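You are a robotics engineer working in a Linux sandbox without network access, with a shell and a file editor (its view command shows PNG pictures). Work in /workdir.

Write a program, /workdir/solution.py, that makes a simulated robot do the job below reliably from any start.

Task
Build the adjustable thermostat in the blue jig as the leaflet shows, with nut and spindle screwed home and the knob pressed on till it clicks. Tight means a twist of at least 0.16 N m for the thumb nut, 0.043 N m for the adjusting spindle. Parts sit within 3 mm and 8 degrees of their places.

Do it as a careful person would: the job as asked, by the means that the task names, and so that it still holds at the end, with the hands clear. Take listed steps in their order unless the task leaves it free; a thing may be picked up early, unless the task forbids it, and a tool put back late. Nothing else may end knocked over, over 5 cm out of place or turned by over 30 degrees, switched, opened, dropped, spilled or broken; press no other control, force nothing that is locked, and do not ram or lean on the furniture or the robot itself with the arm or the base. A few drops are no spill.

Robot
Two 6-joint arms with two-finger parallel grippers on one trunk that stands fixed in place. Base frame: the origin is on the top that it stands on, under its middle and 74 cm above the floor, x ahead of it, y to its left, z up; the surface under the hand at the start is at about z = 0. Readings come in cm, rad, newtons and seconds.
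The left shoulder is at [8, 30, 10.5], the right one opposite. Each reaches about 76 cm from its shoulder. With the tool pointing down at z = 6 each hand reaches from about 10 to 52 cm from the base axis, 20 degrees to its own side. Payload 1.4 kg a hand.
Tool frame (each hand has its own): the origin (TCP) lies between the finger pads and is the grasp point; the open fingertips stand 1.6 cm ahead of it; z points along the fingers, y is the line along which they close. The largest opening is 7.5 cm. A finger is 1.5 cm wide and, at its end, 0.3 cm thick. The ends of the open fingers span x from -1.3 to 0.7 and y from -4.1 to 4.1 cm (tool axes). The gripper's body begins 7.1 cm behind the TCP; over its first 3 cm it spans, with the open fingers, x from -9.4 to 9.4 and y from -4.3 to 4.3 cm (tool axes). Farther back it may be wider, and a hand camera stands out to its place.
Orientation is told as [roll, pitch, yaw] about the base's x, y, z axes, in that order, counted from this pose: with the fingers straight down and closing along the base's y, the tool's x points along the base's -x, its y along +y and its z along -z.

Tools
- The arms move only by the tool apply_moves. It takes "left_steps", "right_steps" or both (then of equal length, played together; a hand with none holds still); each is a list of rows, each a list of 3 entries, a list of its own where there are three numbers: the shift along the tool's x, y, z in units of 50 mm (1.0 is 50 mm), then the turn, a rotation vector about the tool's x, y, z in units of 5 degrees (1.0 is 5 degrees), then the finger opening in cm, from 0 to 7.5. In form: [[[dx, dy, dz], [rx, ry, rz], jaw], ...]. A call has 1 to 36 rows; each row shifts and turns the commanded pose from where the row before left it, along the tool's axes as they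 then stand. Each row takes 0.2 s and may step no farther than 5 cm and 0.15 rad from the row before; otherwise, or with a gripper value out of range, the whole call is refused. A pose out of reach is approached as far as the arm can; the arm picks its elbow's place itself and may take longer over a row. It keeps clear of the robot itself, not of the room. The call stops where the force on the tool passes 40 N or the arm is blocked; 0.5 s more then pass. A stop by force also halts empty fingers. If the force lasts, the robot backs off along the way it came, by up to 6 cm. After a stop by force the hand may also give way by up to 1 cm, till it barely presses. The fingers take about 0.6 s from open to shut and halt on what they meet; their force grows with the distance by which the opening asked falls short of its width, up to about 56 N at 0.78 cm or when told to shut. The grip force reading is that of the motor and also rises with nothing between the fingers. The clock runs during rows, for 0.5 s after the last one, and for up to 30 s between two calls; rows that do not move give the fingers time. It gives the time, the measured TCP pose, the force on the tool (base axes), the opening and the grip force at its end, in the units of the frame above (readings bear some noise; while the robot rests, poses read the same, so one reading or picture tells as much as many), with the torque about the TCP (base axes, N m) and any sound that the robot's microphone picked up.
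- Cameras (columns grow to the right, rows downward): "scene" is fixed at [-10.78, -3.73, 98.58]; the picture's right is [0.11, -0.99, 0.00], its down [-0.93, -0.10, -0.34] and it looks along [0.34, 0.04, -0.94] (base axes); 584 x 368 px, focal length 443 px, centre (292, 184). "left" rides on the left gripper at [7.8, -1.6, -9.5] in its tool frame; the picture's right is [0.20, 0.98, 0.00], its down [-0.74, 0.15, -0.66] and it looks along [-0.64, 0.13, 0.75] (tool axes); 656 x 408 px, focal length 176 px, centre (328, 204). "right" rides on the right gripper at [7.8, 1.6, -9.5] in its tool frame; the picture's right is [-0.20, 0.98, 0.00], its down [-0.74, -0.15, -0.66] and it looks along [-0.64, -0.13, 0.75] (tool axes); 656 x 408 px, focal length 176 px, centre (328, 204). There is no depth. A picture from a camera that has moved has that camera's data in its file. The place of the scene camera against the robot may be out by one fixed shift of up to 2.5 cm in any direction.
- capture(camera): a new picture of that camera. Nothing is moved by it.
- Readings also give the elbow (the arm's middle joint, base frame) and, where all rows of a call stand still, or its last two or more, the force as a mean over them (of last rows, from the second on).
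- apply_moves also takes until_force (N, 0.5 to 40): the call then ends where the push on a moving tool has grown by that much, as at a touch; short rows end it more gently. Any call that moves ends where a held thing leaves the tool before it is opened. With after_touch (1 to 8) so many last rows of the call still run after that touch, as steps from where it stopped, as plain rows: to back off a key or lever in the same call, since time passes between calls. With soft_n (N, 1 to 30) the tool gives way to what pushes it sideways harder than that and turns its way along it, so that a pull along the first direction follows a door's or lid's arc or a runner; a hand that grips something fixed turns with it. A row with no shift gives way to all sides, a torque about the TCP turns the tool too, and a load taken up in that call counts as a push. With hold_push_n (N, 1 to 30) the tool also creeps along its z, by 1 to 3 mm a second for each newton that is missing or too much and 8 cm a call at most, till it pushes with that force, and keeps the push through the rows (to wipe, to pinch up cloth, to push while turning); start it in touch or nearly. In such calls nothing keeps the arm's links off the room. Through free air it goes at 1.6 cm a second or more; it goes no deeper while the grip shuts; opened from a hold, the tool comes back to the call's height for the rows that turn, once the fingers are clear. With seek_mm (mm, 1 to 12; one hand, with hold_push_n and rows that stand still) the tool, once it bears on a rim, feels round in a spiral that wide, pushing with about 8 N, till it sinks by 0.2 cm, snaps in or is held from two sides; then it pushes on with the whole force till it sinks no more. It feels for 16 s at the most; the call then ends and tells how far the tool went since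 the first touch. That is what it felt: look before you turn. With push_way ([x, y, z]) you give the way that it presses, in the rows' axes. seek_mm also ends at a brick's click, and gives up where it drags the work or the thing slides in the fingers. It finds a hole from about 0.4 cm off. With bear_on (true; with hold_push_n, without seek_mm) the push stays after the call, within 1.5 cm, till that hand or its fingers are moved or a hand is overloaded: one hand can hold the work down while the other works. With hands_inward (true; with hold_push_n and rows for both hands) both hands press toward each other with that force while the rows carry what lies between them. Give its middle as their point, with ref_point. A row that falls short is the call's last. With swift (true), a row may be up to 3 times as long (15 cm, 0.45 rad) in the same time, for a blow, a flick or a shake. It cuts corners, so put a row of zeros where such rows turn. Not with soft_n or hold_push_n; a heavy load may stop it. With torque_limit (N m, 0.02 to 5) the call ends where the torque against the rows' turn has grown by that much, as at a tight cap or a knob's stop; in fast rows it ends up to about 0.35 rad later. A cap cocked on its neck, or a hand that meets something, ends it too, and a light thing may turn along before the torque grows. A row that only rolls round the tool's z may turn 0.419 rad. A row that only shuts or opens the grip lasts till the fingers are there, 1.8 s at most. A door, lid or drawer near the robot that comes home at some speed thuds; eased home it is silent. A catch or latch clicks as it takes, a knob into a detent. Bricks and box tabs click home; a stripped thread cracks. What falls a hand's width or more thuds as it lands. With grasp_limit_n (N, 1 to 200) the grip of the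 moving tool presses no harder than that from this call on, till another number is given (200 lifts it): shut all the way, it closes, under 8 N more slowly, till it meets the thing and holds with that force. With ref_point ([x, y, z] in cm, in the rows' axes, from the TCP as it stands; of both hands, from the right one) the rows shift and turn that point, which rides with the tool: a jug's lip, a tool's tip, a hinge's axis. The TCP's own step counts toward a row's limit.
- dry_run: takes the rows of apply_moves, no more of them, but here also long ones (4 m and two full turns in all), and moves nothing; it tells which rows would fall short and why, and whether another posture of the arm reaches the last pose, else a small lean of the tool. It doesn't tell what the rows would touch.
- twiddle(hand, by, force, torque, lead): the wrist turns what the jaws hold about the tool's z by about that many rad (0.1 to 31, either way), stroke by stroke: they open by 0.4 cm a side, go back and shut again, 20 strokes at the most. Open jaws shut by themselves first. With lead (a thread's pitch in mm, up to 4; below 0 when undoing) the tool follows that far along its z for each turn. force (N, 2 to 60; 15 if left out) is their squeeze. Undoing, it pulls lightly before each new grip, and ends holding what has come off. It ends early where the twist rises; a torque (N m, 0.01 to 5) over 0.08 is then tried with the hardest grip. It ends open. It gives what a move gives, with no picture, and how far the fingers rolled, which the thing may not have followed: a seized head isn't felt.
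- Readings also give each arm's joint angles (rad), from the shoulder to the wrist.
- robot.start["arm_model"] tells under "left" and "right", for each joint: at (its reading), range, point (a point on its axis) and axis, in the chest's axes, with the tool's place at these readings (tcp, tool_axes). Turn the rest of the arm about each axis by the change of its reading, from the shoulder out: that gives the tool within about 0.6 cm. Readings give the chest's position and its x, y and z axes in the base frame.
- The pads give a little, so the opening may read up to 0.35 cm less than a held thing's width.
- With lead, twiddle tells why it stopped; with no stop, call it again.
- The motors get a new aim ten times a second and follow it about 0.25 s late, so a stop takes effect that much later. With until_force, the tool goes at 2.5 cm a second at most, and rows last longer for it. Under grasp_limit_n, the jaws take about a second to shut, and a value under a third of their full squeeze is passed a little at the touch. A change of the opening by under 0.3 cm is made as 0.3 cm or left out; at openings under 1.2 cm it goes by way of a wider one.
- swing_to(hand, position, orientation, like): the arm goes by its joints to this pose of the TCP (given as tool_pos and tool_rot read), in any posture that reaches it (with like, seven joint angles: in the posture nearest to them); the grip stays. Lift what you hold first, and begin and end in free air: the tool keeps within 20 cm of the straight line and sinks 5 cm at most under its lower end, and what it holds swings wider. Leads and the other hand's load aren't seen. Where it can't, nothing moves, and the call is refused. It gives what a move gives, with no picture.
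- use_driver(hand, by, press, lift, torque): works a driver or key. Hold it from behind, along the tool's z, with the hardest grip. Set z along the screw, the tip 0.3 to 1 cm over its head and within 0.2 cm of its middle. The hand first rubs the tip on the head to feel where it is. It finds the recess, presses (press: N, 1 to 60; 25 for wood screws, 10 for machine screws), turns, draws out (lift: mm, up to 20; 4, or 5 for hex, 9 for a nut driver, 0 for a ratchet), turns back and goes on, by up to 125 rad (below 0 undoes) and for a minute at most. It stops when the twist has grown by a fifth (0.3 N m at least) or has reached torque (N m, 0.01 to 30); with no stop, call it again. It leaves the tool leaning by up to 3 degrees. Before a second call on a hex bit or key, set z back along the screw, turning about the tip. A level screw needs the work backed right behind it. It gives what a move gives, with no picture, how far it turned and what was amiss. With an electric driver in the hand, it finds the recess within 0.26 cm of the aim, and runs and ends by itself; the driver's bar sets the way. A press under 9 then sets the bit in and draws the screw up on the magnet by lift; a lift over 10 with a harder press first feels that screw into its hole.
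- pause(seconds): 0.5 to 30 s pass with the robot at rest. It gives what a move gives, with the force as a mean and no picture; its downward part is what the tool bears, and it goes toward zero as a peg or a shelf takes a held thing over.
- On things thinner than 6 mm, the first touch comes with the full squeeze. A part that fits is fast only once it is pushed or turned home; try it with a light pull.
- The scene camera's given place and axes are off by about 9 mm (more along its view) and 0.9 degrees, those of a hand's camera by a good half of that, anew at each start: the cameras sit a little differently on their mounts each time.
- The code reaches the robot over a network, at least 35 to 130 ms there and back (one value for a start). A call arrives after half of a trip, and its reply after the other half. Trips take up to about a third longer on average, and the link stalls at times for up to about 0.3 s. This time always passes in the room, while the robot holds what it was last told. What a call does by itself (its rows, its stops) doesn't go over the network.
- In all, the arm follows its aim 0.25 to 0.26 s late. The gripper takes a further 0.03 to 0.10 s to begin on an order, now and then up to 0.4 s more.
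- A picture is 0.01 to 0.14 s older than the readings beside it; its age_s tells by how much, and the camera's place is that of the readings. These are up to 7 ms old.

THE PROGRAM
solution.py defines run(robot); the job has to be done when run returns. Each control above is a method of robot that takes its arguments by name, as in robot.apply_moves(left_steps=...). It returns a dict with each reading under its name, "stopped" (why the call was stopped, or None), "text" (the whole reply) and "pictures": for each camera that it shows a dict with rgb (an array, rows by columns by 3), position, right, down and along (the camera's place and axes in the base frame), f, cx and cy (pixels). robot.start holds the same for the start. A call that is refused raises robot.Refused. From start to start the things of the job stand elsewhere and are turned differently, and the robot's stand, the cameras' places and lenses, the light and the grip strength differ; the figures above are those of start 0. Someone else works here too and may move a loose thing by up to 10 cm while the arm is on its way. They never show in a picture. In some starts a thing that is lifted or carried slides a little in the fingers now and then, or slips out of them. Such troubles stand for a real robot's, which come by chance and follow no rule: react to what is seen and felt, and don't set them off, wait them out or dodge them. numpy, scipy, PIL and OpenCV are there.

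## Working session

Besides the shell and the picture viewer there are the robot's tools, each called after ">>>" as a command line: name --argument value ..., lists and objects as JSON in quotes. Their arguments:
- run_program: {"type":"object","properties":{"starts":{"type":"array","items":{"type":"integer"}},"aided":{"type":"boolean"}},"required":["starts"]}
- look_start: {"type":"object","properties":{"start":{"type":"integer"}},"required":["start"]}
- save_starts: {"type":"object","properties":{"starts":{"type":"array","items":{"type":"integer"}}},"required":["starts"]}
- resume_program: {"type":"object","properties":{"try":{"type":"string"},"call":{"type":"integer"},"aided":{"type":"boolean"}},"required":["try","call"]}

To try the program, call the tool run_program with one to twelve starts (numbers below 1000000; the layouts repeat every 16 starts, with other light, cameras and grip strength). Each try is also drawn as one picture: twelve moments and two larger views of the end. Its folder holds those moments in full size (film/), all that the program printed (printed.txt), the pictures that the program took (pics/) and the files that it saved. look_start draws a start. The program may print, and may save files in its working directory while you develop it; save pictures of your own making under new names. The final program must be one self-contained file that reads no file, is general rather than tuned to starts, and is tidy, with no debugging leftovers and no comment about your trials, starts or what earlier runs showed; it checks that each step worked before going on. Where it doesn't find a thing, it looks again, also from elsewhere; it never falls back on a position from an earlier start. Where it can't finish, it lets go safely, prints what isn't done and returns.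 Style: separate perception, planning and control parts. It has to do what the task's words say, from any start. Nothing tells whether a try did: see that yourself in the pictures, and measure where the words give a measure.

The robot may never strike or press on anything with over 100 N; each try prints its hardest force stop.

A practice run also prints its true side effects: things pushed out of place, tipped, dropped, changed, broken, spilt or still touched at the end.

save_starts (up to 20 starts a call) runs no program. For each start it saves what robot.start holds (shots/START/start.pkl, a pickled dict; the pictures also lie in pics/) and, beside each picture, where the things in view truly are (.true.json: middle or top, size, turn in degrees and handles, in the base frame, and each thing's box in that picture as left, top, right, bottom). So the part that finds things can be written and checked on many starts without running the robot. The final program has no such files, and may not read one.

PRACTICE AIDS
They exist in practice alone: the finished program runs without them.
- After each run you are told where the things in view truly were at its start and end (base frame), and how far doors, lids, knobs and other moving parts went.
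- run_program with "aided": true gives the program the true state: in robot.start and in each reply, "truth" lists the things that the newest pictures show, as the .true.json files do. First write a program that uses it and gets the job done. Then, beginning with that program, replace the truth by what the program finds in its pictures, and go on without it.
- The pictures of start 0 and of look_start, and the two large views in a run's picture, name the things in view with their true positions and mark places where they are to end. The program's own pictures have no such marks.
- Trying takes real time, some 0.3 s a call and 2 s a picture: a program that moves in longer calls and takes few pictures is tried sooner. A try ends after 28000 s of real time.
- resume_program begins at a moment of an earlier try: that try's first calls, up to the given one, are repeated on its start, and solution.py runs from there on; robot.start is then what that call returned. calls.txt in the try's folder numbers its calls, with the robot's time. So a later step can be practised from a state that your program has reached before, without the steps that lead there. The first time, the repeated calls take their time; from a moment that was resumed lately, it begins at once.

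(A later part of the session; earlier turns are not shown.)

```bash
cd /workdir && cat src/a_geometry.py src/b_models.py
```

```text
"""Builds the adjustable thermostat in the blue jig.

Lengths are in cm, angles in rad, forces in N.  The file has four parts:
geometry (poses and solid models), perception (finding and measuring things in
pictures), control (moving the soft arms exactly) and planning (what to do).
"""
import collections
import contextlib
import copy
import functools
import itertools

import cv2
import numpy as np
from scipy.spatial import cKDTree
from scipy.spatial.transform import Rotation
from scipy.special import ndtr

# =============================================================================
# Geometry: poses
# =============================================================================

UP = np.array([0.0, 0.0, 1.0])
TOOL_DOWN = np.diag([-1.0, 1.0, -1.0])


def unit(v):
    v = np.asarray(v, float)
    return v / np.maximum(np.linalg.norm(v, axis=-1, keepdims=True), 1e-12)


def turn(vector):
    """Rotation matrix of a rotation vector."""
    return cv2.Rodrigues(np.asarray(vector, float))[0]


def turn_of(matrix):
    """Rotation vector of a rotation matrix."""
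    return Rotation.from_matrix(matrix).as_rotvec()


def pose(place=(0, 0, 0), rotation=None):
    """4x4 pose from a place and a rotation matrix, rotation vector or yaw."""
    result = np.eye(4)
    result[:3, 3] = place
    if rotation is not None:
        rotation = np.asarray(rotation, float)
        if rotation.ndim == 0:
            rotation = rotation * UP
        result[:3, :3] = rotation if rotation.ndim == 2 else turn(rotation)
    return result


def inverse(t):
    return pose(-t[:3, :3].T @ t[:3, 3], t[:3, :3].T)


def carry(t, points):
    return np.asarray(points, float) @ t[:3, :3].T + t[:3, 3]


def carry_all(poses, points):
    return points @ np.swapaxes(poses[..., :3, :3], -1, -2) + poses[..., None, :3, 3]


def twist_between(a, b):
    """Shift and turn, in the axes of a, that lead from pose a to pose b."""
    step = inverse(a) @ b
    return np.r_[step[:3, 3], turn_of(step[:3, :3])]


def twist_rates(t):
    """The twist of a frame that rides at this pose on another, for each unit of the other's twist."""
    rates = np.eye(6)
    rates[:3, 3:] = np.cross(np.eye(3), t[:3, 3]).T
    return np.kron(np.eye(2), t[:3, :3].T) @ rates


def yaw_of(t):
    return np.arctan2(t[1, 0], t[0, 0])


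def tilt_of(t):
    return np.arccos(np.clip(t[2, 2], -1, 1))


def wrap(angle, period=2 * np.pi):
    return (angle + period / 2) % period - period / 2


# =============================================================================
# Geometry: solid models
# =============================================================================

class Prism:
    """A convex piece along z, with holes that reach down from its top."""
    SIDES = 16

    def __init__(self, low, high, paint=None, holes=(), corners=None, centre=None, radii=None):
        self.low, self.high, self.paint, self.holes = low, high, paint, holes
        self.corners = None if corners is None else np.array(corners, float)
        self.centre = None if centre is None else np.array(centre, float)
        self.radii = radii

    def slope(self):
        return (self.radii[0] - self.radii[1]) / (self.high - self.low)

    def planes(self, as_hole=False):
        """Rows (normal, offset) with normal . p <= offset inside."""
        rows = [[0, 0, 1, self.high], [0, 0, -1, -self.low]]
        if self.corners is not None:
            for a, b in zip(self.corners, np.roll(self.corners, -1, 0)):
                normal = unit([b[1] - a[1], a[0] - b[0]])
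                rows.append([*normal, 0, normal @ a])
            return np.array(rows)
        shrink = 1.0 if as_hole else np.cos(np.pi / self.SIDES)
        for angle in np.arange(self.SIDES) * 2 * np.pi / self.SIDES:
            normal = np.array([np.cos(angle), np.sin(angle)])
            slope = self.slope() * shrink
            rows.append([*normal, slope, normal @ self.centre + self.radii[0] * shrink + slope * self.low])
        return np.array(rows)

    def edges(self, step, as_hole=False):
        """Rows (point, tangent, normal of one face, normal of the other)."""
        rows = []
        side = -1.0 if as_hole else 1.0

        def shares(length):
            count = max(2, int(length / step + 0.637))
            return (np.arange(count) + 0.5) / count

        def add(points, tangent, first, second):
            rows.append(np.hstack(np.broadcast_arrays(points, tangent, first, second)))

        for level, (z, cap) in enumerate(((self.low, -UP), (self.high, UP))):
            if self.corners is None:
                angle = 2 * np.pi * shares(2 * np.pi * self.radii[level])
                out = np.c_[np.cos(angle), np.sin(angle), 0 * angle]
                add(np.r_[self.centre, z] + self.radii[level] * out, np.cross(UP, out), cap,
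                    side * unit(out + self.slope() * UP))
                continue
            for a, b in zip(self.corners, np.roll(self.corners, -1, 0)):
                along = np.r_[b - a, 0]
                add(np.r_[a, z] + shares(np.linalg.norm(along))[:, None] * along, unit(along), cap,
                    side * np.cross(unit(along), UP))
        if self.corners is not None:
            normals = side * self.planes()[2:, :3]
            height = self.high - self.low
            for i, corner in enumerate(self.corners):
                add(np.r_[corner, self.low] + shares(height)[:, None] * height * UP, UP, normals[i], normals[i - 1])
        return np.vstack(rows)

    def outline(self, eye, step):
        """Points, tangents and normals on the two lines where a round side turns away from the eye."""
        count = max(1, int((self.high - self.low) / step + 0.637))
        share = (np.arange(count) + 0.5) / count
        z = self.low + share * (self.high - self.low)
        radius = self.radii[0] + share * (self.radii[1] - self.radii[0])
        towards = eye[:2] - self.centre
        cosine = (radius[0] - self.slope() * (eye[2] - z[0])) / max(np.linalg.norm(towards), 1e-6)
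        if abs(cosine) >= 1:
            return np.zeros((0, 9))
        rows = []
        for angle in np.arctan2(towards[1], towards[0]) + np.array([1, -1]) * np.arccos(cosine):
            out = np.array([np.cos(angle), np.sin(angle), 0])
            points = np.r_[self.centre, 0] + radius[:, None] * out + z[:, None] * UP
            rows.append(np.hstack(np.broadcast_arrays(points, unit(UP - self.slope() * out),
                                                      unit(out + self.slope() * UP))))
        return np.vstack(rows)


class Hull:
    """A convex piece given by its corners and its faces (lists of corner numbers)."""
    holes, radii = (), None

    def __init__(self, corners, faces, paint=None):
        self.corners, self.faces, self.paint = np.array(corners, float), faces, paint

    def planes(self):
        rows = []
        for face in self.faces:
            points = self.corners[list(face)]
            normal = np.linalg.svd(points - points.mean(0))[2][2]
            normal *= np.sign(normal @ (points.mean(0) - self.corners.mean(0)))
            rows.append([*normal, (points @ normal).min()])
        return np.array(rows)

    def edges(self, step):
        rows, normals = [], self.planes()[:, :3]
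        for i, j in itertools.combinations(range(len(self.faces)), 2):
            shared = sorted(set(self.faces[i]) & set(self.faces[j]))
            if len(shared) == 2:
                a, b = self.corners[shared]
                count = max(2, int(np.linalg.norm(b - a) / step + 0.637))
                points = a + ((np.arange(count) + 0.5) / count)[:, None] * (b - a)
                rows.append(np.hstack(np.broadcast_arrays(points, unit(b - a), normals[i], normals[j])))
        return np.vstack(rows)


def block(x0, x1, y0, y1, low, high, paint=None, holes=()):
    return Prism(low, high, paint, holes, corners=[(x0, y0), (x1, y0), (x1, y1), (x0, y1)])


def square(x, y, half, low, high, paint=None, holes=()):
    return block(x - half, x + half, y - half, y + half, low, high, paint, holes)


def disc(x, y, radius, low, high, paint=None, holes=(), top=None):
    return Prism(low, high, paint, holes, centre=(x, y), radii=(radius, radius if top is None else top))


def taper(x0, x1, half0, half1, low, high, paint=None):
    return Prism(low, high, paint, corners=[(x0, -half0), (x1, -half1), (x1, half1), (x0, half0)])


def ray_span(planes, eye, rays):
    """Where rays from the eye enter and leave a convex piece, in ray lengths."""
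    speed = rays @ planes[:, :3].T
    speed[np.abs(speed) < 1e-9] = 1e-9
    at = (planes[:, 3] - planes[:, :3] @ eye) / speed
    return np.where(speed < 0, at, -np.inf).max(1), np.where(speed > 0, at, np.inf).min(1)


class Shape:
    """A rigid thing made of convex pieces: gives its edges and what rays hit."""

    def __init__(self, pieces, step=0.08):
        self.pieces, self.step = pieces, step
        self.planes = [piece.planes() for piece in pieces]
        self.hole_planes = [[hole.planes(True) for hole in piece.holes] for piece in pieces]
        for holes in itertools.chain(*self.hole_planes):
            holes[:2, 3] += 1e-3
        rows, self.balls = [], []
        for piece in pieces:
            own = piece.edges(step)
            middle = (own[:, :3].min(0) + own[:, :3].max(0)) / 2
            self.balls.append((middle, np.linalg.norm(own[:, :3] - middle, axis=1).max() + step))
            rows.append(np.vstack([own] + [hole.edges(step, True) for hole in piece.holes]))
        self.edges = np.vstack(rows)
        self.edges = self.edges[self._real_edges(self.edges)]
        self.box = np.array([self.edges[:, :3].min(0), self.edges[:, :3].max(0)])
        self.middle = self.box.mean(0)
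        self.radius = np.linalg.norm(self.edges[:, :3] - self.middle, axis=1).max()

    def contains(self, points, margin=0.0):
        def within(planes, slack):
            return (points @ planes[:, :3].T <= planes[:, 3] + slack).all(1)
        result = np.zeros(len(points), bool)
        for planes, holes in zip(self.planes, self.hole_planes):
            inside = within(planes, margin)
            for hole in holes:
                inside &= ~within(hole, -margin)
            result |= inside
        return result

    def _real_edges(self, rows):
        """Drops the edges along which two pieces join flush."""
        point, first, second = rows[:, :3], rows[:, 6:9], rows[:, 9:12]
        beside_first = self.contains(point + 0.04 * first - 0.04 * second)
        beside_second = self.contains(point - 0.04 * first + 0.04 * second)
        beyond = self.contains(point + 0.04 * first + 0.04 * second)
        return ~(beside_first ^ beside_second) | (beyond & ~(beside_first & beside_second))

    def cast(self, eye, rays):
        """Distance along each unit ray to the first hit (inf: none), and the piece hit."""
        nearest, which = np.full(len(rays), np.inf), np.full(len(rays), -1)
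        for number, (middle, radius) in enumerate(self.balls):
            towards = middle - eye
            near = np.flatnonzero((rays @ towards) ** 2 > towards @ towards - radius ** 2)
            if not len(near):
                continue
            enter, leave = ray_span(self.planes[number], eye, rays[near])
            for hole in self.hole_planes[number]:
                hole_in, hole_out = ray_span(hole, eye, rays[near])
                enter = np.where((hole_in <= enter) & (enter < hole_out), hole_out, enter)
            hit = (enter < leave) & (enter > 0) & (enter < nearest[near])
            nearest[near[hit]], which[near[hit]] = enter[hit], number
        return nearest, which

    def contour(self, eye):
        """Edge samples that face the eye: rows (point, tangent, outward normal), and whether
        each lies on the outline (True) or on a crease between two visible faces."""
        towards = eye - self.edges[:, :3]
        first = (towards * self.edges[:, 6:9]).sum(1) > 0
        second = (towards * self.edges[:, 9:12]).sum(1) > 0
        shown = first | second
        hidden_face = np.where(first[:, None], self.edges[:, 9:12], self.edges[:, 6:9])
        sides = [piece.outline(eye, self.step) for piece in self.pieces if piece.radii is not None]
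        rows = np.vstack([np.c_[self.edges[:, :6], hidden_face][shown]] + sides)
        return rows, np.r_[(first ^ second)[shown], np.ones(len(rows) - shown.sum(), bool)]

    def distance(self, points, within):
        """A lower bound of each point's distance from the solid; holes count as filled."""
        result = np.full(len(points), float(within))
        for planes, (middle, radius) in zip(self.planes, self.balls):
            near = np.flatnonzero(((points - middle) ** 2).sum(1) < (radius + within) ** 2)
            if len(near):
                lengths = np.linalg.norm(planes[:, :3], axis=1)
                result[near] = np.minimum(result[near], ((points[near] @ planes[:, :3].T - planes[:, 3]) / lengths).max(1))
        return result
from a_geometry import *
# =============================================================================
# Geometry: the kit and the hand
# =============================================================================
# The fixtures' x runs to the robot's right, their y away from it.  A part's z
# is its axis in the finished thermostat, and its x points from stud to post.

PLATE = 0.12          # thickness of the three blades
SPACER = 0.62         # height of a ceramic spacer
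JIG_FLOOR = 1.9       # height of the pocket's floor
STUD_X, STUD_TOP, PAD_TOP, POST_TOP = -2.1, 4.2, 0.5, 2.76
CUP_X, CUP_TOP, BUSH_X, BUSH_TOP = 4.1, 0.7, 2.8, 0.7
BOARD_TOP, PEG_SEAT, RAIL_TOP, RACK_FLOOR = 1.6, 2.4, 1.4, 0.48
BOARD_PEGS = ((-4.4, -6.0), (0.0, -6.0), (4.4, -6.0), (-4.4, -1.2), (4.4, -1.2))
SPINDLE_HOLE = (4.4, 3.6)
TIP, TIP_NEAR, TIP_FAR = 1.6, 0.74, -0.5      # the finger's end, in the tool frame


def screws(x, y, z):
    return [disc(side * x, y, 0.345, z, z + 0.04, "screw") for side in (1, -1)]


def peg(x, y, seat, spigot):
    return [disc(x, y, seat, BOARD_TOP, PEG_SEAT, "green"), disc(x, y, spigot, PEG_SEAT, 2.66, "green")]


def blade(paint, hole, arm, tail=None):
    """Only the top face of a blade shows clearly in pictures, so the model is thinner than the blade."""
    low = PLATE - 0.03
    pieces = [square(0, 0, 0.9, low, PLATE, paint, [square(0, 0, hole, low, PLATE)]), taper(0.9, *arm, low, PLATE, paint)]
    return pieces + ([taper(-3.0, -0.9, tail, tail, low, PLATE, paint)] if tail else [])


def annulus(paint, radius, bore, height):
    return [disc(0, 0, radius, 0, height, paint, [disc(0, 0, bore, 0, height)])]


def finger(side):
    """One finger; y counts from its pad.  Sections are (z, near x, far x, inner y, outer y)."""
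    sections = ((TIP, TIP_NEAR, TIP_FAR, 0.0, 0.217), (-1.3, 0.905, -2.83, 0.04, 0.63),
                (-5.47, 0.955, -6.47, 0.29, 2.32), (-6.1, 0.95, -8.0, 0.36, 2.38))
    rings = [[(near, side * inner, z), (far, side * inner, z), (far, side * outer, z), (near, side * outer, z)]
             for z, near, far, inner, outer in sections]
    faces = [(0, 1, 2, 3), (4, 5, 6, 7), (0, 1, 5, 4), (1, 2, 6, 5), (2, 3, 7, 6), (3, 0, 4, 7)]
    return Shape([Hull(a + b, faces, "hand") for a, b in zip(rings, rings[1:])], 0.15)


SHAPES = {name: Shape(pieces, step) for name, step, pieces in (
    ("jig", 0.12, [block(-6.3, 6.3, -2.6, 2.6, 0, 2.19, "blue", [block(-3.765, 3.765, -1.16, 1.16, JIG_FLOOR, 2.19)]),
                   disc(-4.3, -1.9, 0.49, 2.19, 2.21, "white"), *screws(5.41, 0, 2.19)]),
    ("board", 0.15, [block(-6.6, 6.6, -8.2, 8.2, 0, BOARD_TOP, "green",
                           [square(-4.4, 3.6, 0.475, 0.6, BOARD_TOP), disc(*SPINDLE_HOLE, 0.345, 0.6, BOARD_TOP),
                            disc(0, -1.1, 0.26, 0.9, BOARD_TOP)]),
                     *(piece for place in BOARD_PEGS[:3] for piece in peg(*place, 0.845, 0.565)),
                     *peg(*BOARD_PEGS[3], 0.5, 0.23), *peg(*BOARD_PEGS[4], 0.7, 0.25), *screws(5.6, 7.22, BOARD_TOP)]),
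    ("rack", 0.15, [block(-4.4, 4.4, -8.8, 8.8, 0, RACK_FLOOR, "green"), *screws(3.6, 0, RACK_FLOOR),
                    *(block(x - 0.2, x + 0.2, -8.6, 8.6, RACK_FLOOR, RAIL_TOP - 0.02, "green") for x in (-1.5, 1.5))]),
    ("bracket", 0.08, [block(-3.7, 3.7, -1.1, 1.1, 0, 0.29, "steel"), block(-3.2, 0.58, -1.0, 1.0, 0.29, PAD_TOP, "steel"),
                       square(STUD_X, 0, 0.245, PAD_TOP, 2.9, "steel"), disc(STUD_X, 0, 0.25, 2.9, 4.02, "steel"),
                       disc(STUD_X, 0, 0.25, 4.02, STUD_TOP - 0.03, "steel", top=0.15),
                       block(2.96, 3.65, -0.6, 0.6, 0.29, POST_TOP, "steel"), disc(3.3, 0, 0.2, POST_TOP, 3.29, "steel"),
                       disc(3.3, 0, 0.2, 3.29, 3.44, "steel", top=0.11)]),
    ("bimetal", 0.08, blade("zinc", 0.3, (4.6, 0.65, 0.55))
     + [disc(CUP_X, 0, 0.4, PLATE, CUP_TOP, "zinc", [disc(CUP_X, 0, 0.28, 0.2, CUP_TOP)])]),
    ("copper", 0.08, blade("copper", 0.473, (3.5, 0.455, 0.352), 0.325) + [disc(3.1, 0, 0.2, PLATE, 0.39, "steel")]),
    ("brass", 0.08, blade("brass", 0.473, (4.4, 0.455, 0.26), 0.405)),
    ("bridge", 0.08, [block(-1.0, 6.0, -0.9, 0.9, 0, 0.19, "steel",
                            [square(0, 0, 0.3, 0, 0.19), disc(5.4, 0, 0.25, 0, 0.19), disc(BUSH_X, 0, 0.33, 0, 0.19)]),
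                      disc(BUSH_X, 0, 0.65, 0.19, BUSH_TOP, "brass", [disc(BUSH_X, 0, 0.41, 0.19, BUSH_TOP)])]),
    ("spacer", 0.08, annulus("white", 1.105, 0.665, SPACER)),
    ("washer", 0.06, annulus("steel", 0.705, 0.32, 0.17)),
    ("ring", 0.08, annulus("red", 1.21, 0.39, 0.42)),
    ("nut", 0.08, annulus("brass", 1.2, 0.33, 1.2)),
    ("pin", 0.05, [disc(0, 0, 0.198, 0, 1.27, "white")]),
    ("tube", 0.06, [square(0, 0, 0.425, 0, 2.08, "white", [square(0, 0, 0.286, 0, 2.08)])]),
    ("knob", 0.08, [disc(0, 0, 1.28, 0, 1.4, "black"), disc(0, 0, 1.28, 1.4, 1.7, "table", top=1.06)]),      # its top shines
    ("spindle", 0.08, [disc(0, 0, 0.28, 0, 1.0, "steel"), disc(0, 0, 0.5, 1.0, 2.0, "steel"),
                       disc(0, 0, 0.9, 2.0, 3.0, "steel"), disc(0, 0, 0.3, 3.0, 4.5, "steel"),
                       disc(0, 0, 0.3, 4.5, 4.68, "steel", top=0.15)]),
    ("palm", 2.0, [block(-9.6, 1.0, -6.3, 6.3, -7.6, -6.1, "hand"), block(-9.4, 0.4, -4.7, 4.7, -10.2, -7.6, "hand"),
                   disc(-4.5, 0, 3.3, -20.0, -10.2, "hand")]),
    ("stalk", 1.5, [block(6.9, 9.9, -3.0, 3.0, -12.0, -8.8, "hand"), block(-1.0, 6.9, -2.0, 2.0, -16.0, -10.5, "hand")]),
    ("leaflet", 3.0, [Hull([(x, y, z) for x in (-21.5, 21.5) for y, z in ((0, 0), (13.0, 27.0), (20.0, 0))],
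                           [(0, 1, 2), (3, 4, 5), (0, 1, 4, 3), (1, 2, 5, 4), (2, 0, 3, 5)], "white")]),
    ("link", 3.0, [disc(0, 0, 4.2, -3.0, 30.0, "hand")]),
    ("foot", 3.0, [block(-5.0, 6.0, -5.5, 5.5, 0, 14.0, "hand")]),
    ("trunk", 3.0, [disc(0, 0, 5.0, 0, 4.5, "hand"), disc(0, 0, 4.0, 4.5, 60.0, "hand")]),
)}
FINGERS = (finger(1), finger(-1))
ATTITUDES = {"upright": (0, 0, 0), "lying": (0, np.pi / 2, 0), "flipped": (np.pi, 0, 0)}
ROUND = ("spacer", "washer", "ring", "nut", "pin", "knob", "spindle")
```

```bash
cd /workdir && cat src/c_fit.py
```

```text
from b_models import *
# =============================================================================
# Perception: what is known, and how well
# =============================================================================

def spread(shift, angle):
    """Covariance of a pose that is off by about so much along and about its axes."""
    return np.diag(np.r_[np.broadcast_to(shift, 3), np.broadcast_to(angle, 3)] ** 2)


class Frame:
    """A pose relative to a parent frame, and the solid that rides on it."""

    def __init__(self, local, parent=None, shape=None, name=""):
        self.local, self.parent, self.shape, self.name = np.array(local, float), parent, shape, name
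        self.slots = None

    @property
    def world(self):
        return self.local if self.parent is None else self.parent.world @ self.local

    @property
    def place(self):
        return self.world[:3, 3]

    @property
    def middle(self):
        return carry(self.world, self.shape.middle)

    def chain(self):
        return [self] + (self.parent.chain() if self.parent else [])

    def put(self, world, parent=None):
        self.parent, self.local = parent, world if parent is None else inverse(parent.world) @ world

    def nudge(self, twist):
        self.local = self.local @ pose(twist[:3], twist[3:])


class Numbers:
    """Unknown numbers that are estimated along with the frames."""

    def __init__(self, values):
        self.local, self.parent, self.slots = np.array(values, float), None, None

    def nudge(self, step):
        self.local = self.local + step


class Belief:
    """The joint Gaussian error of all frames and numbers (a Kalman filter)."""

    def __init__(self):
        self.members, self.covariance = [], np.zeros((0, 0))

    def reset(self, member, covariance, axes=None):
        """Forgets how the member was known; from now on it is as uncertain as given."""
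        if member.slots is None:
            member.slots = len(self.covariance) + np.arange(len(covariance))
            self.covariance = np.pad(self.covariance, (0, len(covariance)))
            self.members.append(member)
        self.covariance[member.slots] = self.covariance[:, member.slots] = 0
        self.widen(member, covariance, axes)
        return member

    def widen(self, member, covariance, axes=None):
        """Adds uncertainty, given in the member's own axes or in others."""
        if axes is not None:
            into = np.kron(np.eye(2), member.world[:3, :3].T @ axes)
            covariance = into @ covariance @ into.T
        self.covariance[np.ix_(member.slots, member.slots)] += covariance

    def mix(self, member, own_share, other, other_share):
        """The member's error becomes a linear blend of itself and another member's."""
        for matrix in (self.covariance, self.covariance.T):
            matrix[member.slots] = own_share * matrix[member.slots] + other_share @ matrix[other.slots]

    def of(self, member):
        return self.covariance[np.ix_(member.slots, member.slots)]

    def snapshot(self):
        return self.covariance.copy(), [(member.local, member.parent) for member in self.members]

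    def restore(self, snapshot):
        self.covariance = np.pad(snapshot[0], (0, len(self.covariance) - len(snapshot[0])))
        for member, (local, parent) in zip(self.members, snapshot[1]):
            member.local, member.parent = local, parent


# =============================================================================
# Perception: pictures
# =============================================================================

HUES = ((0.17, 0.29, 0.54), (0.20, 0.48, 0.32), (0.51, 0.39, 0.10), (0.60, 0.27, 0.13), (0.66, 0.18, 0.16),
        (0.34, 0.335, 0.325))
TINTS = ("blue", "green", "brass", "copper", "red", "light", "dark", "black", "pale")
TINT_OF = {**{name: number for number, name in enumerate(TINTS)}, "white": 5, "steel": 5, "zinc": 5}
LIGHT, DARK, BLACK, PALE = 5, 6, 7, 8


def tint_maps(rgb, even_out=False):
    """How much each pixel looks like each of the tints (0 to 255), with the table as the measure of grey.

    `even_out` discounts wide patches of glare and shade, for all tints but the pale one."""
    rgb = np.float32(rgb)
    few = rgb[::4, ::4].reshape(-1, 3)
    plain = few[(np.ptp(few, axis=1) < 0.3 * few.max(1)) & (few.max(1) > 40) & (few.max(1) < 175)]
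    table = np.median(plain, axis=0) if len(plain) > 50 else np.full(3, 85.0)
    balanced = cv2.GaussianBlur(rgb, (0, 0), 0.6) * np.float32(table.mean() / table)
    total = balanced.sum(2, keepdims=True)
    hue = (balanced + 3) / (total + 9)
    hues = np.float32(HUES)
    likeness = (2 * hue @ hues.T - (hues ** 2).sum(1)) / 0.006
    likeness = np.exp(likeness - likeness.max(2, keepdims=True))
    likeness /= likeness.sum(2, keepdims=True)
    brightness, grey = total / np.float32(table.sum()), likeness[..., 5:]
    pale = np.clip((brightness - 1.4) / 0.5, 0, 1)
    if even_out:
        levels = np.where((grey > 0.5) & (brightness > 0.45), np.minimum(brightness, 1.7), 1.0)[2::4, 2::4]
        levels = cv2.medianBlur(np.uint8(100 * levels), 25)
        brightness = brightness / cv2.resize(np.float32(levels) / 100, rgb.shape[1::-1])[..., None]
    light, black = np.clip((brightness - 1.25) / 0.5, 0, 1), np.clip((0.55 - brightness) / 0.25, 0, 1)
    maps = np.concatenate([likeness[..., :5], grey * light, grey * (1 - light - black), grey * black, pale], -1)
    return np.uint8(np.rint(255 * maps))


def camera_pose(picture):
    """Where the robot takes the picture's camera to be."""
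    axes = np.transpose([picture["right"], picture["down"], picture["along"]])
    return pose(picture["position"], Rotation.from_matrix(axes).as_matrix())


class View:
    """A picture and the frame of its camera (x right, y down, z along the view)."""
    solids = ()      # the robot as it stood then, if it has moved on

    def __init__(self, picture, camera):
        self.camera, self.focal = camera, picture["f"]
        self.centre = np.array([picture["cx"], picture["cy"]]) - 0.5
        self.rgb = picture["rgb"]
        self.size = np.array(self.rgb.shape[1::-1])

    def tints(self):
        return tint_maps(self.rgb)

    def freeze(self, robot_solids):
        """Makes the view stay valid after the robot has moved on."""
        self.camera = Frame(self.camera.world)
        self.solids = [Frame(inverse(self.camera.world) @ solid.world, self.camera, solid.shape) for solid in robot_solids]
        return self

    def project(self, points):
        local = carry(inverse(self.camera.world), points)
        return self.centre + self.focal * local[..., :2] / np.maximum(local[..., 2:], 1e-3), local[..., 2]

    def rays(self, pixels):
        flat = (np.asarray(pixels, float) - self.centre) / self.focal
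        return unit(np.concatenate([flat, np.ones_like(flat[..., :1])], -1)) @ self.camera.world[:3, :3].T

    def onto_level(self, pixels, z):
        rays, eye = self.rays(pixels), self.camera.place
        return eye + rays * ((z - eye[2]) / np.minimum(rays[..., 2], -1e-3))[..., None]

    def holds(self, pixels, border=3):
        return ((pixels > border) & (pixels < self.size - 1 - border)).all(-1)

    def colours(self, pixels):
        """Interpolated colours along rows of pixels."""
        if not pixels.size:
            return np.zeros(pixels.shape[:2] + (3,), np.float32)
        return cv2.remap(np.float32(self.rgb), np.float32(pixels), None, cv2.INTER_LINEAR, borderMode=cv2.BORDER_REPLICATE)


def first_hits(bodies, eye, rays):
    """Distance to the first body along each unit ray, the body's number and the piece's."""
    nearest, body_hit, piece_hit = np.full(len(rays), np.inf), np.full(len(rays), -1), np.full(len(rays), -1)
    for number, body in enumerate(bodies):
        towards = body.middle - eye
        beyond = towards @ towards - (body.shape.radius + 0.1) ** 2
        near = np.flatnonzero(rays @ towards > (np.sqrt(beyond) if beyond > 0 else -np.inf))
        if len(near):
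            back = inverse(body.world)
            distance, piece = body.shape.cast(carry(back, eye), rays[near] @ back[:3, :3].T)
            closer = distance < nearest[near]
            hit = near[closer]
            nearest[hit], body_hit[hit], piece_hit[hit] = distance[closer], number, piece[closer]
    return nearest, body_hit, piece_hit


def paints_along(bodies, eye, rays):
    _, body, piece = first_hits(bodies, eye, rays)
    paints = [bodies[b].shape.pieces[p].paint if b >= 0 else "table" for b, p in zip(body, piece)]
    return np.array(paints, dtype="U8")


# =============================================================================
# Perception: fitting solid models to pictures
# =============================================================================

EDGE_TRUST = 0.15     # neighbouring edge samples share their errors, so each counts for less
FINE_REACH = 1.3      # pixels within which the last step of a fit looks for an edge
TINT_REACH = 3.5      # farther off than this, edges are told apart by their tints


class Contour:
    """The visible edge samples of some bodies in one view."""

    def __init__(self, view, bodies, others=(), spacing=1.5):
        self.view, self.bodies = view, bodies
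        eye = view.camera.place
        parts = [body.shape.contour(carry(inverse(body.world), eye)) for body in bodies]
        self.rows, self.outline = (np.concatenate([part[k] for part in parts]) for k in (0, 1))
        self.body = np.repeat(np.arange(len(bodies)), [len(part[0]) for part in parts])
        self.update()
        share = np.minimum(self.stretch * np.array([body.shape.step for body in bodies])[self.body] / spacing, 1)
        self._keep(view.holds(self.pixels) & (self.depth > 1.5) & (np.diff(np.floor(np.cumsum(share)), prepend=0) > 0))
        everything = [*bodies, *(body for body in others if body not in bodies), *view.solids]
        beside = view.rays(self.pixels + 0.3 * self.normals * self.outline[:, None])
        self._keep(first_hits(everything, eye, beside)[0] > np.linalg.norm(self.points - eye, axis=1) - 0.1)
        self._rate(everything)

    def _keep(self, chosen):
        self.rows, self.body, self.outline = self.rows[chosen], self.body[chosen], self.outline[chosen]
        self.update()

    def update(self):
        """Projects the samples with the present poses."""
        poses = np.array([body.world for body in self.bodies])[self.body]
        turned = np.einsum("nij,nkj->nki", poses[:, :3, :3], self.rows.reshape(-1, 3, 3))
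        self.points = turned[:, 0] + poses[:, :3, 3]
        self.pixels, self.depth = self.view.project(self.points)
        along = (self.view.project(self.points + 0.01 * turned[:, 1])[0] - self.pixels) * 100
        self.stretch = np.linalg.norm(along, axis=1)
        self.normals = unit(along[:, ::-1] * [1, -1])
        outward = self.view.project(self.points + 0.01 * turned[:, 2])[0] - self.pixels
        self.normals *= np.where((outward * self.normals).sum(1) < 0, -1, 1)[:, None]

    def _rate(self, everything):
        """Notes for each sample how near the next edge lies and which paints it parts."""
        view, eye = self.view, self.view.camera.place
        self.crowd = np.full(len(self.pixels), 9.0)
        if len(self.pixels):
            pairs = cKDTree(self.pixels).query_pairs(3.0, output_type="ndarray")
            for i, j in (pairs.T, pairs.T[::-1]):
                offset = self.pixels[j] - self.pixels[i]
                across = np.abs((offset * self.normals[i]).sum(1))
                near = (across > 0.5) & ((offset ** 2).sum(1) - across ** 2 < 1.2)
                np.minimum.at(self.crowd, i[near], across[near])
        inner, outer = (paints_along(everything, eye, view.rays(self.pixels + side * self.normals))
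                        for side in (-0.7, 0.7))
        self.clear = inner != outer
        self.inner, self.outer = (np.array([TINT_OF.get(paint, DARK) for paint in side], int) for side in (inner, outer))
        own_hand = np.array([body.shape in FINGERS for body in self.bodies])[self.body]
        self.on_finger = own_hand & self.clear
        self.usable = np.where(own_hand, self.clear, inner != "hand")

    def pixel_rates(self, frames):
        """Pixels that each sample moves along its normal for each unit of each frame's twist."""
        view = self.view
        flat = (self.pixels - view.centre) / view.focal
        pull = np.c_[self.normals, -(self.normals * flat).sum(1)] * (view.focal / self.depth)[:, None]
        pull = pull @ view.camera.world[:3, :3].T
        rates, chains = np.zeros((len(pull), 6 * len(frames))), [body.chain() for body in self.bodies]
        for k, frame in enumerate(frames):
            sign = (np.array([frame in chain for chain in chains], float) - (frame in view.camera.chain()))[self.body]
            moved, t = np.flatnonzero(sign), frame.world
            both = np.c_[pull[moved] @ t[:3, :3], np.cross(self.points[moved] - t[:3, 3], pull[moved]) @ t[:3, :3]]
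            rates[moved, 6 * k:6 * k + 6] = sign[moved, None] * both
        return rates

    def _line(self, chosen, steps):
        return self.pixels[chosen, None] + steps[None, :, None] * self.normals[chosen, None]

    def _sharp_edges(self, chosen, reach):
        """Offset along the normal to the likeliest change of colour, and its contrast."""
        steps = np.arange(-np.ceil(reach.max() * 2) - 3, np.ceil(reach.max() * 2) + 4) / 2
        line, sideways = self._line(chosen, steps), self.normals[chosen, None, ::-1] * [1, -1]
        profile = sum(self.view.colours(line + k * sideways) for k in (-0.7, 0, 0.7)) / 3
        slope = np.linalg.norm(profile[:, 4:] + profile[:, 3:-1] - profile[:, 1:-3] - profile[:, :-4], axis=2) / 2
        steps = steps[2:-2]
        peaks = (slope[:, 1:-1] >= slope[:, :-2]) & (slope[:, 1:-1] > slope[:, 2:])
        merit = peaks * np.sqrt(slope[:, 1:-1]) * np.exp(-0.5 * (steps[1:-1] / (0.7 * reach[:, None])) ** 2)
        best, each = merit.argmax(1) + 1, np.arange(len(slope))
        before, top, after = slope[each, best - 1], slope[each, best], slope[each, best + 1]
        between = np.clip(0.5 * (before - after) / np.minimum(before - 2 * top + after, -1e-6), -1, 1)
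        return steps[best] + 0.5 * between, top * (merit.max(1) > 0)

    def _tint_edges(self, chosen, reach):
        """Offset along the normal to the likeliest change from the inner tint to the outer one."""
        steps = np.arange(-int(reach.max()) - 3, int(reach.max()) + 4)
        x, y = np.clip(np.rint(self._line(chosen, steps)).astype(int), 0, self.view.size - 1).transpose(2, 0, 1)
        tints, finger = self.view.tints, self.on_finger[chosen, None]

        def share_of(tint):
            tint = tint[chosen, None]
            shaded = (tint == DARK) & (self.inner[chosen, None] != BLACK)
            return tints[y, x, tint] / 255 + shaded * tints[y, x, BLACK] / 255
        inner = share_of(self.inner)
        outer = np.where(finger, 1 - inner, share_of(self.outer))
        falls, rises = (p[:, :-5] + p[:, 1:-4] - p[:, 4:-1] - p[:, 5:] for p in (inner, -outer))
        change, steps = np.minimum(falls, rises + 0.5) / 2, steps[:-5] + 2.5
        best = (change * np.exp(-0.5 * (steps / (0.8 * reach[:, None])) ** 2)).argmax(1)
        top = np.maximum(change[np.arange(len(best)), best], 0)
        share = (np.abs(steps - steps[best, None]) < 3.5) * np.maximum(change - 0.5 * top[:, None], 0) + 1e-9
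        return (share * steps).sum(1) / share.sum(1), 40 * top * (top > 0.3)

    def measure(self, reach):
        """Looks for each sample's edge within so many pixels."""
        self.reach = reach = np.broadcast_to(reach, len(self.pixels))
        self.offsets, self.contrast = np.zeros((2, len(self.pixels)))
        far = (reach > TINT_REACH) & ((self.inner != self.outer) | self.on_finger)
        for chosen, finder in ((reach <= TINT_REACH, self._sharp_edges), (far, self._tint_edges)):
            chosen = np.flatnonzero(chosen & self.usable)
            if len(chosen):
                self.offsets[chosen], self.contrast[chosen] = finder(chosen, reach[chosen])

    def weights(self, misses):
        variance = np.where(self.clear, 0.25, 0.6) ** 2 + 18 / np.maximum(self.contrast, 0.1) ** 2
        variance += np.where(self.crowd < 2.6, np.where(self.clear, 0.35, 1.5), 0) ** 2 + (0.2 * (self.reach - 1.2)) ** 2
        return EDGE_TRUST * (self.contrast > 0) / variance / (1 + (misses / (0.45 * self.reach)) ** 2) ** 2

    def tally(self, bodies):
        """How many of the bodies' clear samples lie on an edge, and how many there are."""
        own = np.array([body in bodies for body in self.bodies])[self.body] & self.clear & self.usable
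        return np.array([(own & (np.abs(self.offsets) < 0.8) & (self.contrast > 9)).sum(), own.sum()])


class Fit:
    """Moves the uncertain frames till the models' edges lie on those in the pictures.

    `sightings` are pairs (view, bodies); `others` only hide things.  With `only`, all
    other frames count as exact and the belief is left as it was."""

    def __init__(self, belief, sightings, others=(), only=None, widest=40.0):
        chains = [frame for view, bodies in sightings for body in (view.camera, *bodies) for frame in body.chain()]
        self.frames = frames = only or [frame for frame in dict.fromkeys(chains) if frame.slots is not None]
        slots = np.concatenate([frame.slots for frame in frames])
        prior, starts = belief.covariance[np.ix_(slots, slots)], [frame.local for frame in frames]
        moved, cap, drift, fine_rounds = np.zeros(len(slots)), None, np.inf, 0
        while fine_rounds < 2:
            if drift > 1.0:
                self.contours, drift = [Contour(view, bodies, others) for view, bodies in sightings], 0.0
            rates = [contour.pixel_rates(frames) for contour in self.contours]
            reaches = [FINE_REACH + 2.5 * np.sqrt(np.maximum(((r @ prior) * r).sum(1), 0)) for r in rates]
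            cap = min(widest, max(r.max(initial=0) for r in reaches)) if cap is None else 0.68 * cap
            cap = max(cap, FINE_REACH)
            fine_rounds += cap == FINE_REACH
            for contour, reach in zip(self.contours, reaches):
                contour.measure(np.minimum(reach, cap))
            step = np.zeros(len(slots))
            for _ in range(3):
                normal, right = np.zeros_like(prior), np.zeros(len(slots))
                for contour, r in zip(self.contours, rates):
                    weighted = r.T * contour.weights(contour.offsets - r @ step)
                    normal, right = normal + weighted @ r, right + weighted @ contour.offsets
                gain = np.linalg.inv(np.eye(len(slots)) + normal @ prior)
                pull = gain @ (right + normal @ moved)
                step = prior @ pull - moved
            moved += step
            for k, (frame, start) in enumerate(zip(frames, starts)):
                frame.local = start
                frame.nudge(moved[6 * k:6 * k + 6])
            for contour in self.contours:
                contour.update()
            drift += max(np.abs(r @ step).max(initial=0) for r in rates)
        for contour in self.contours:
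            contour.measure(1.5)
        self.moved = dict(zip(frames, moved.reshape(-1, 6)))
        if not only:
            links = belief.covariance[:, slots]
            for member in belief.members:
                if member not in frames:
                    member.nudge(links[member.slots] @ pull)
            shrunk = belief.covariance - links @ gain @ normal @ links.T
            belief.covariance = (shrunk + shrunk.T) / 2

    def seen(self, *bodies):
        """How many clear edge samples of the bodies the pictures should show."""
        return sum(contour.tally(bodies)[1] for contour in self.contours)

    def match(self, *bodies):
        """The share of those that they do show."""
        return sum(contour.tally(bodies)[0] for contour in self.contours) / max(self.seen(*bodies), 1)
```

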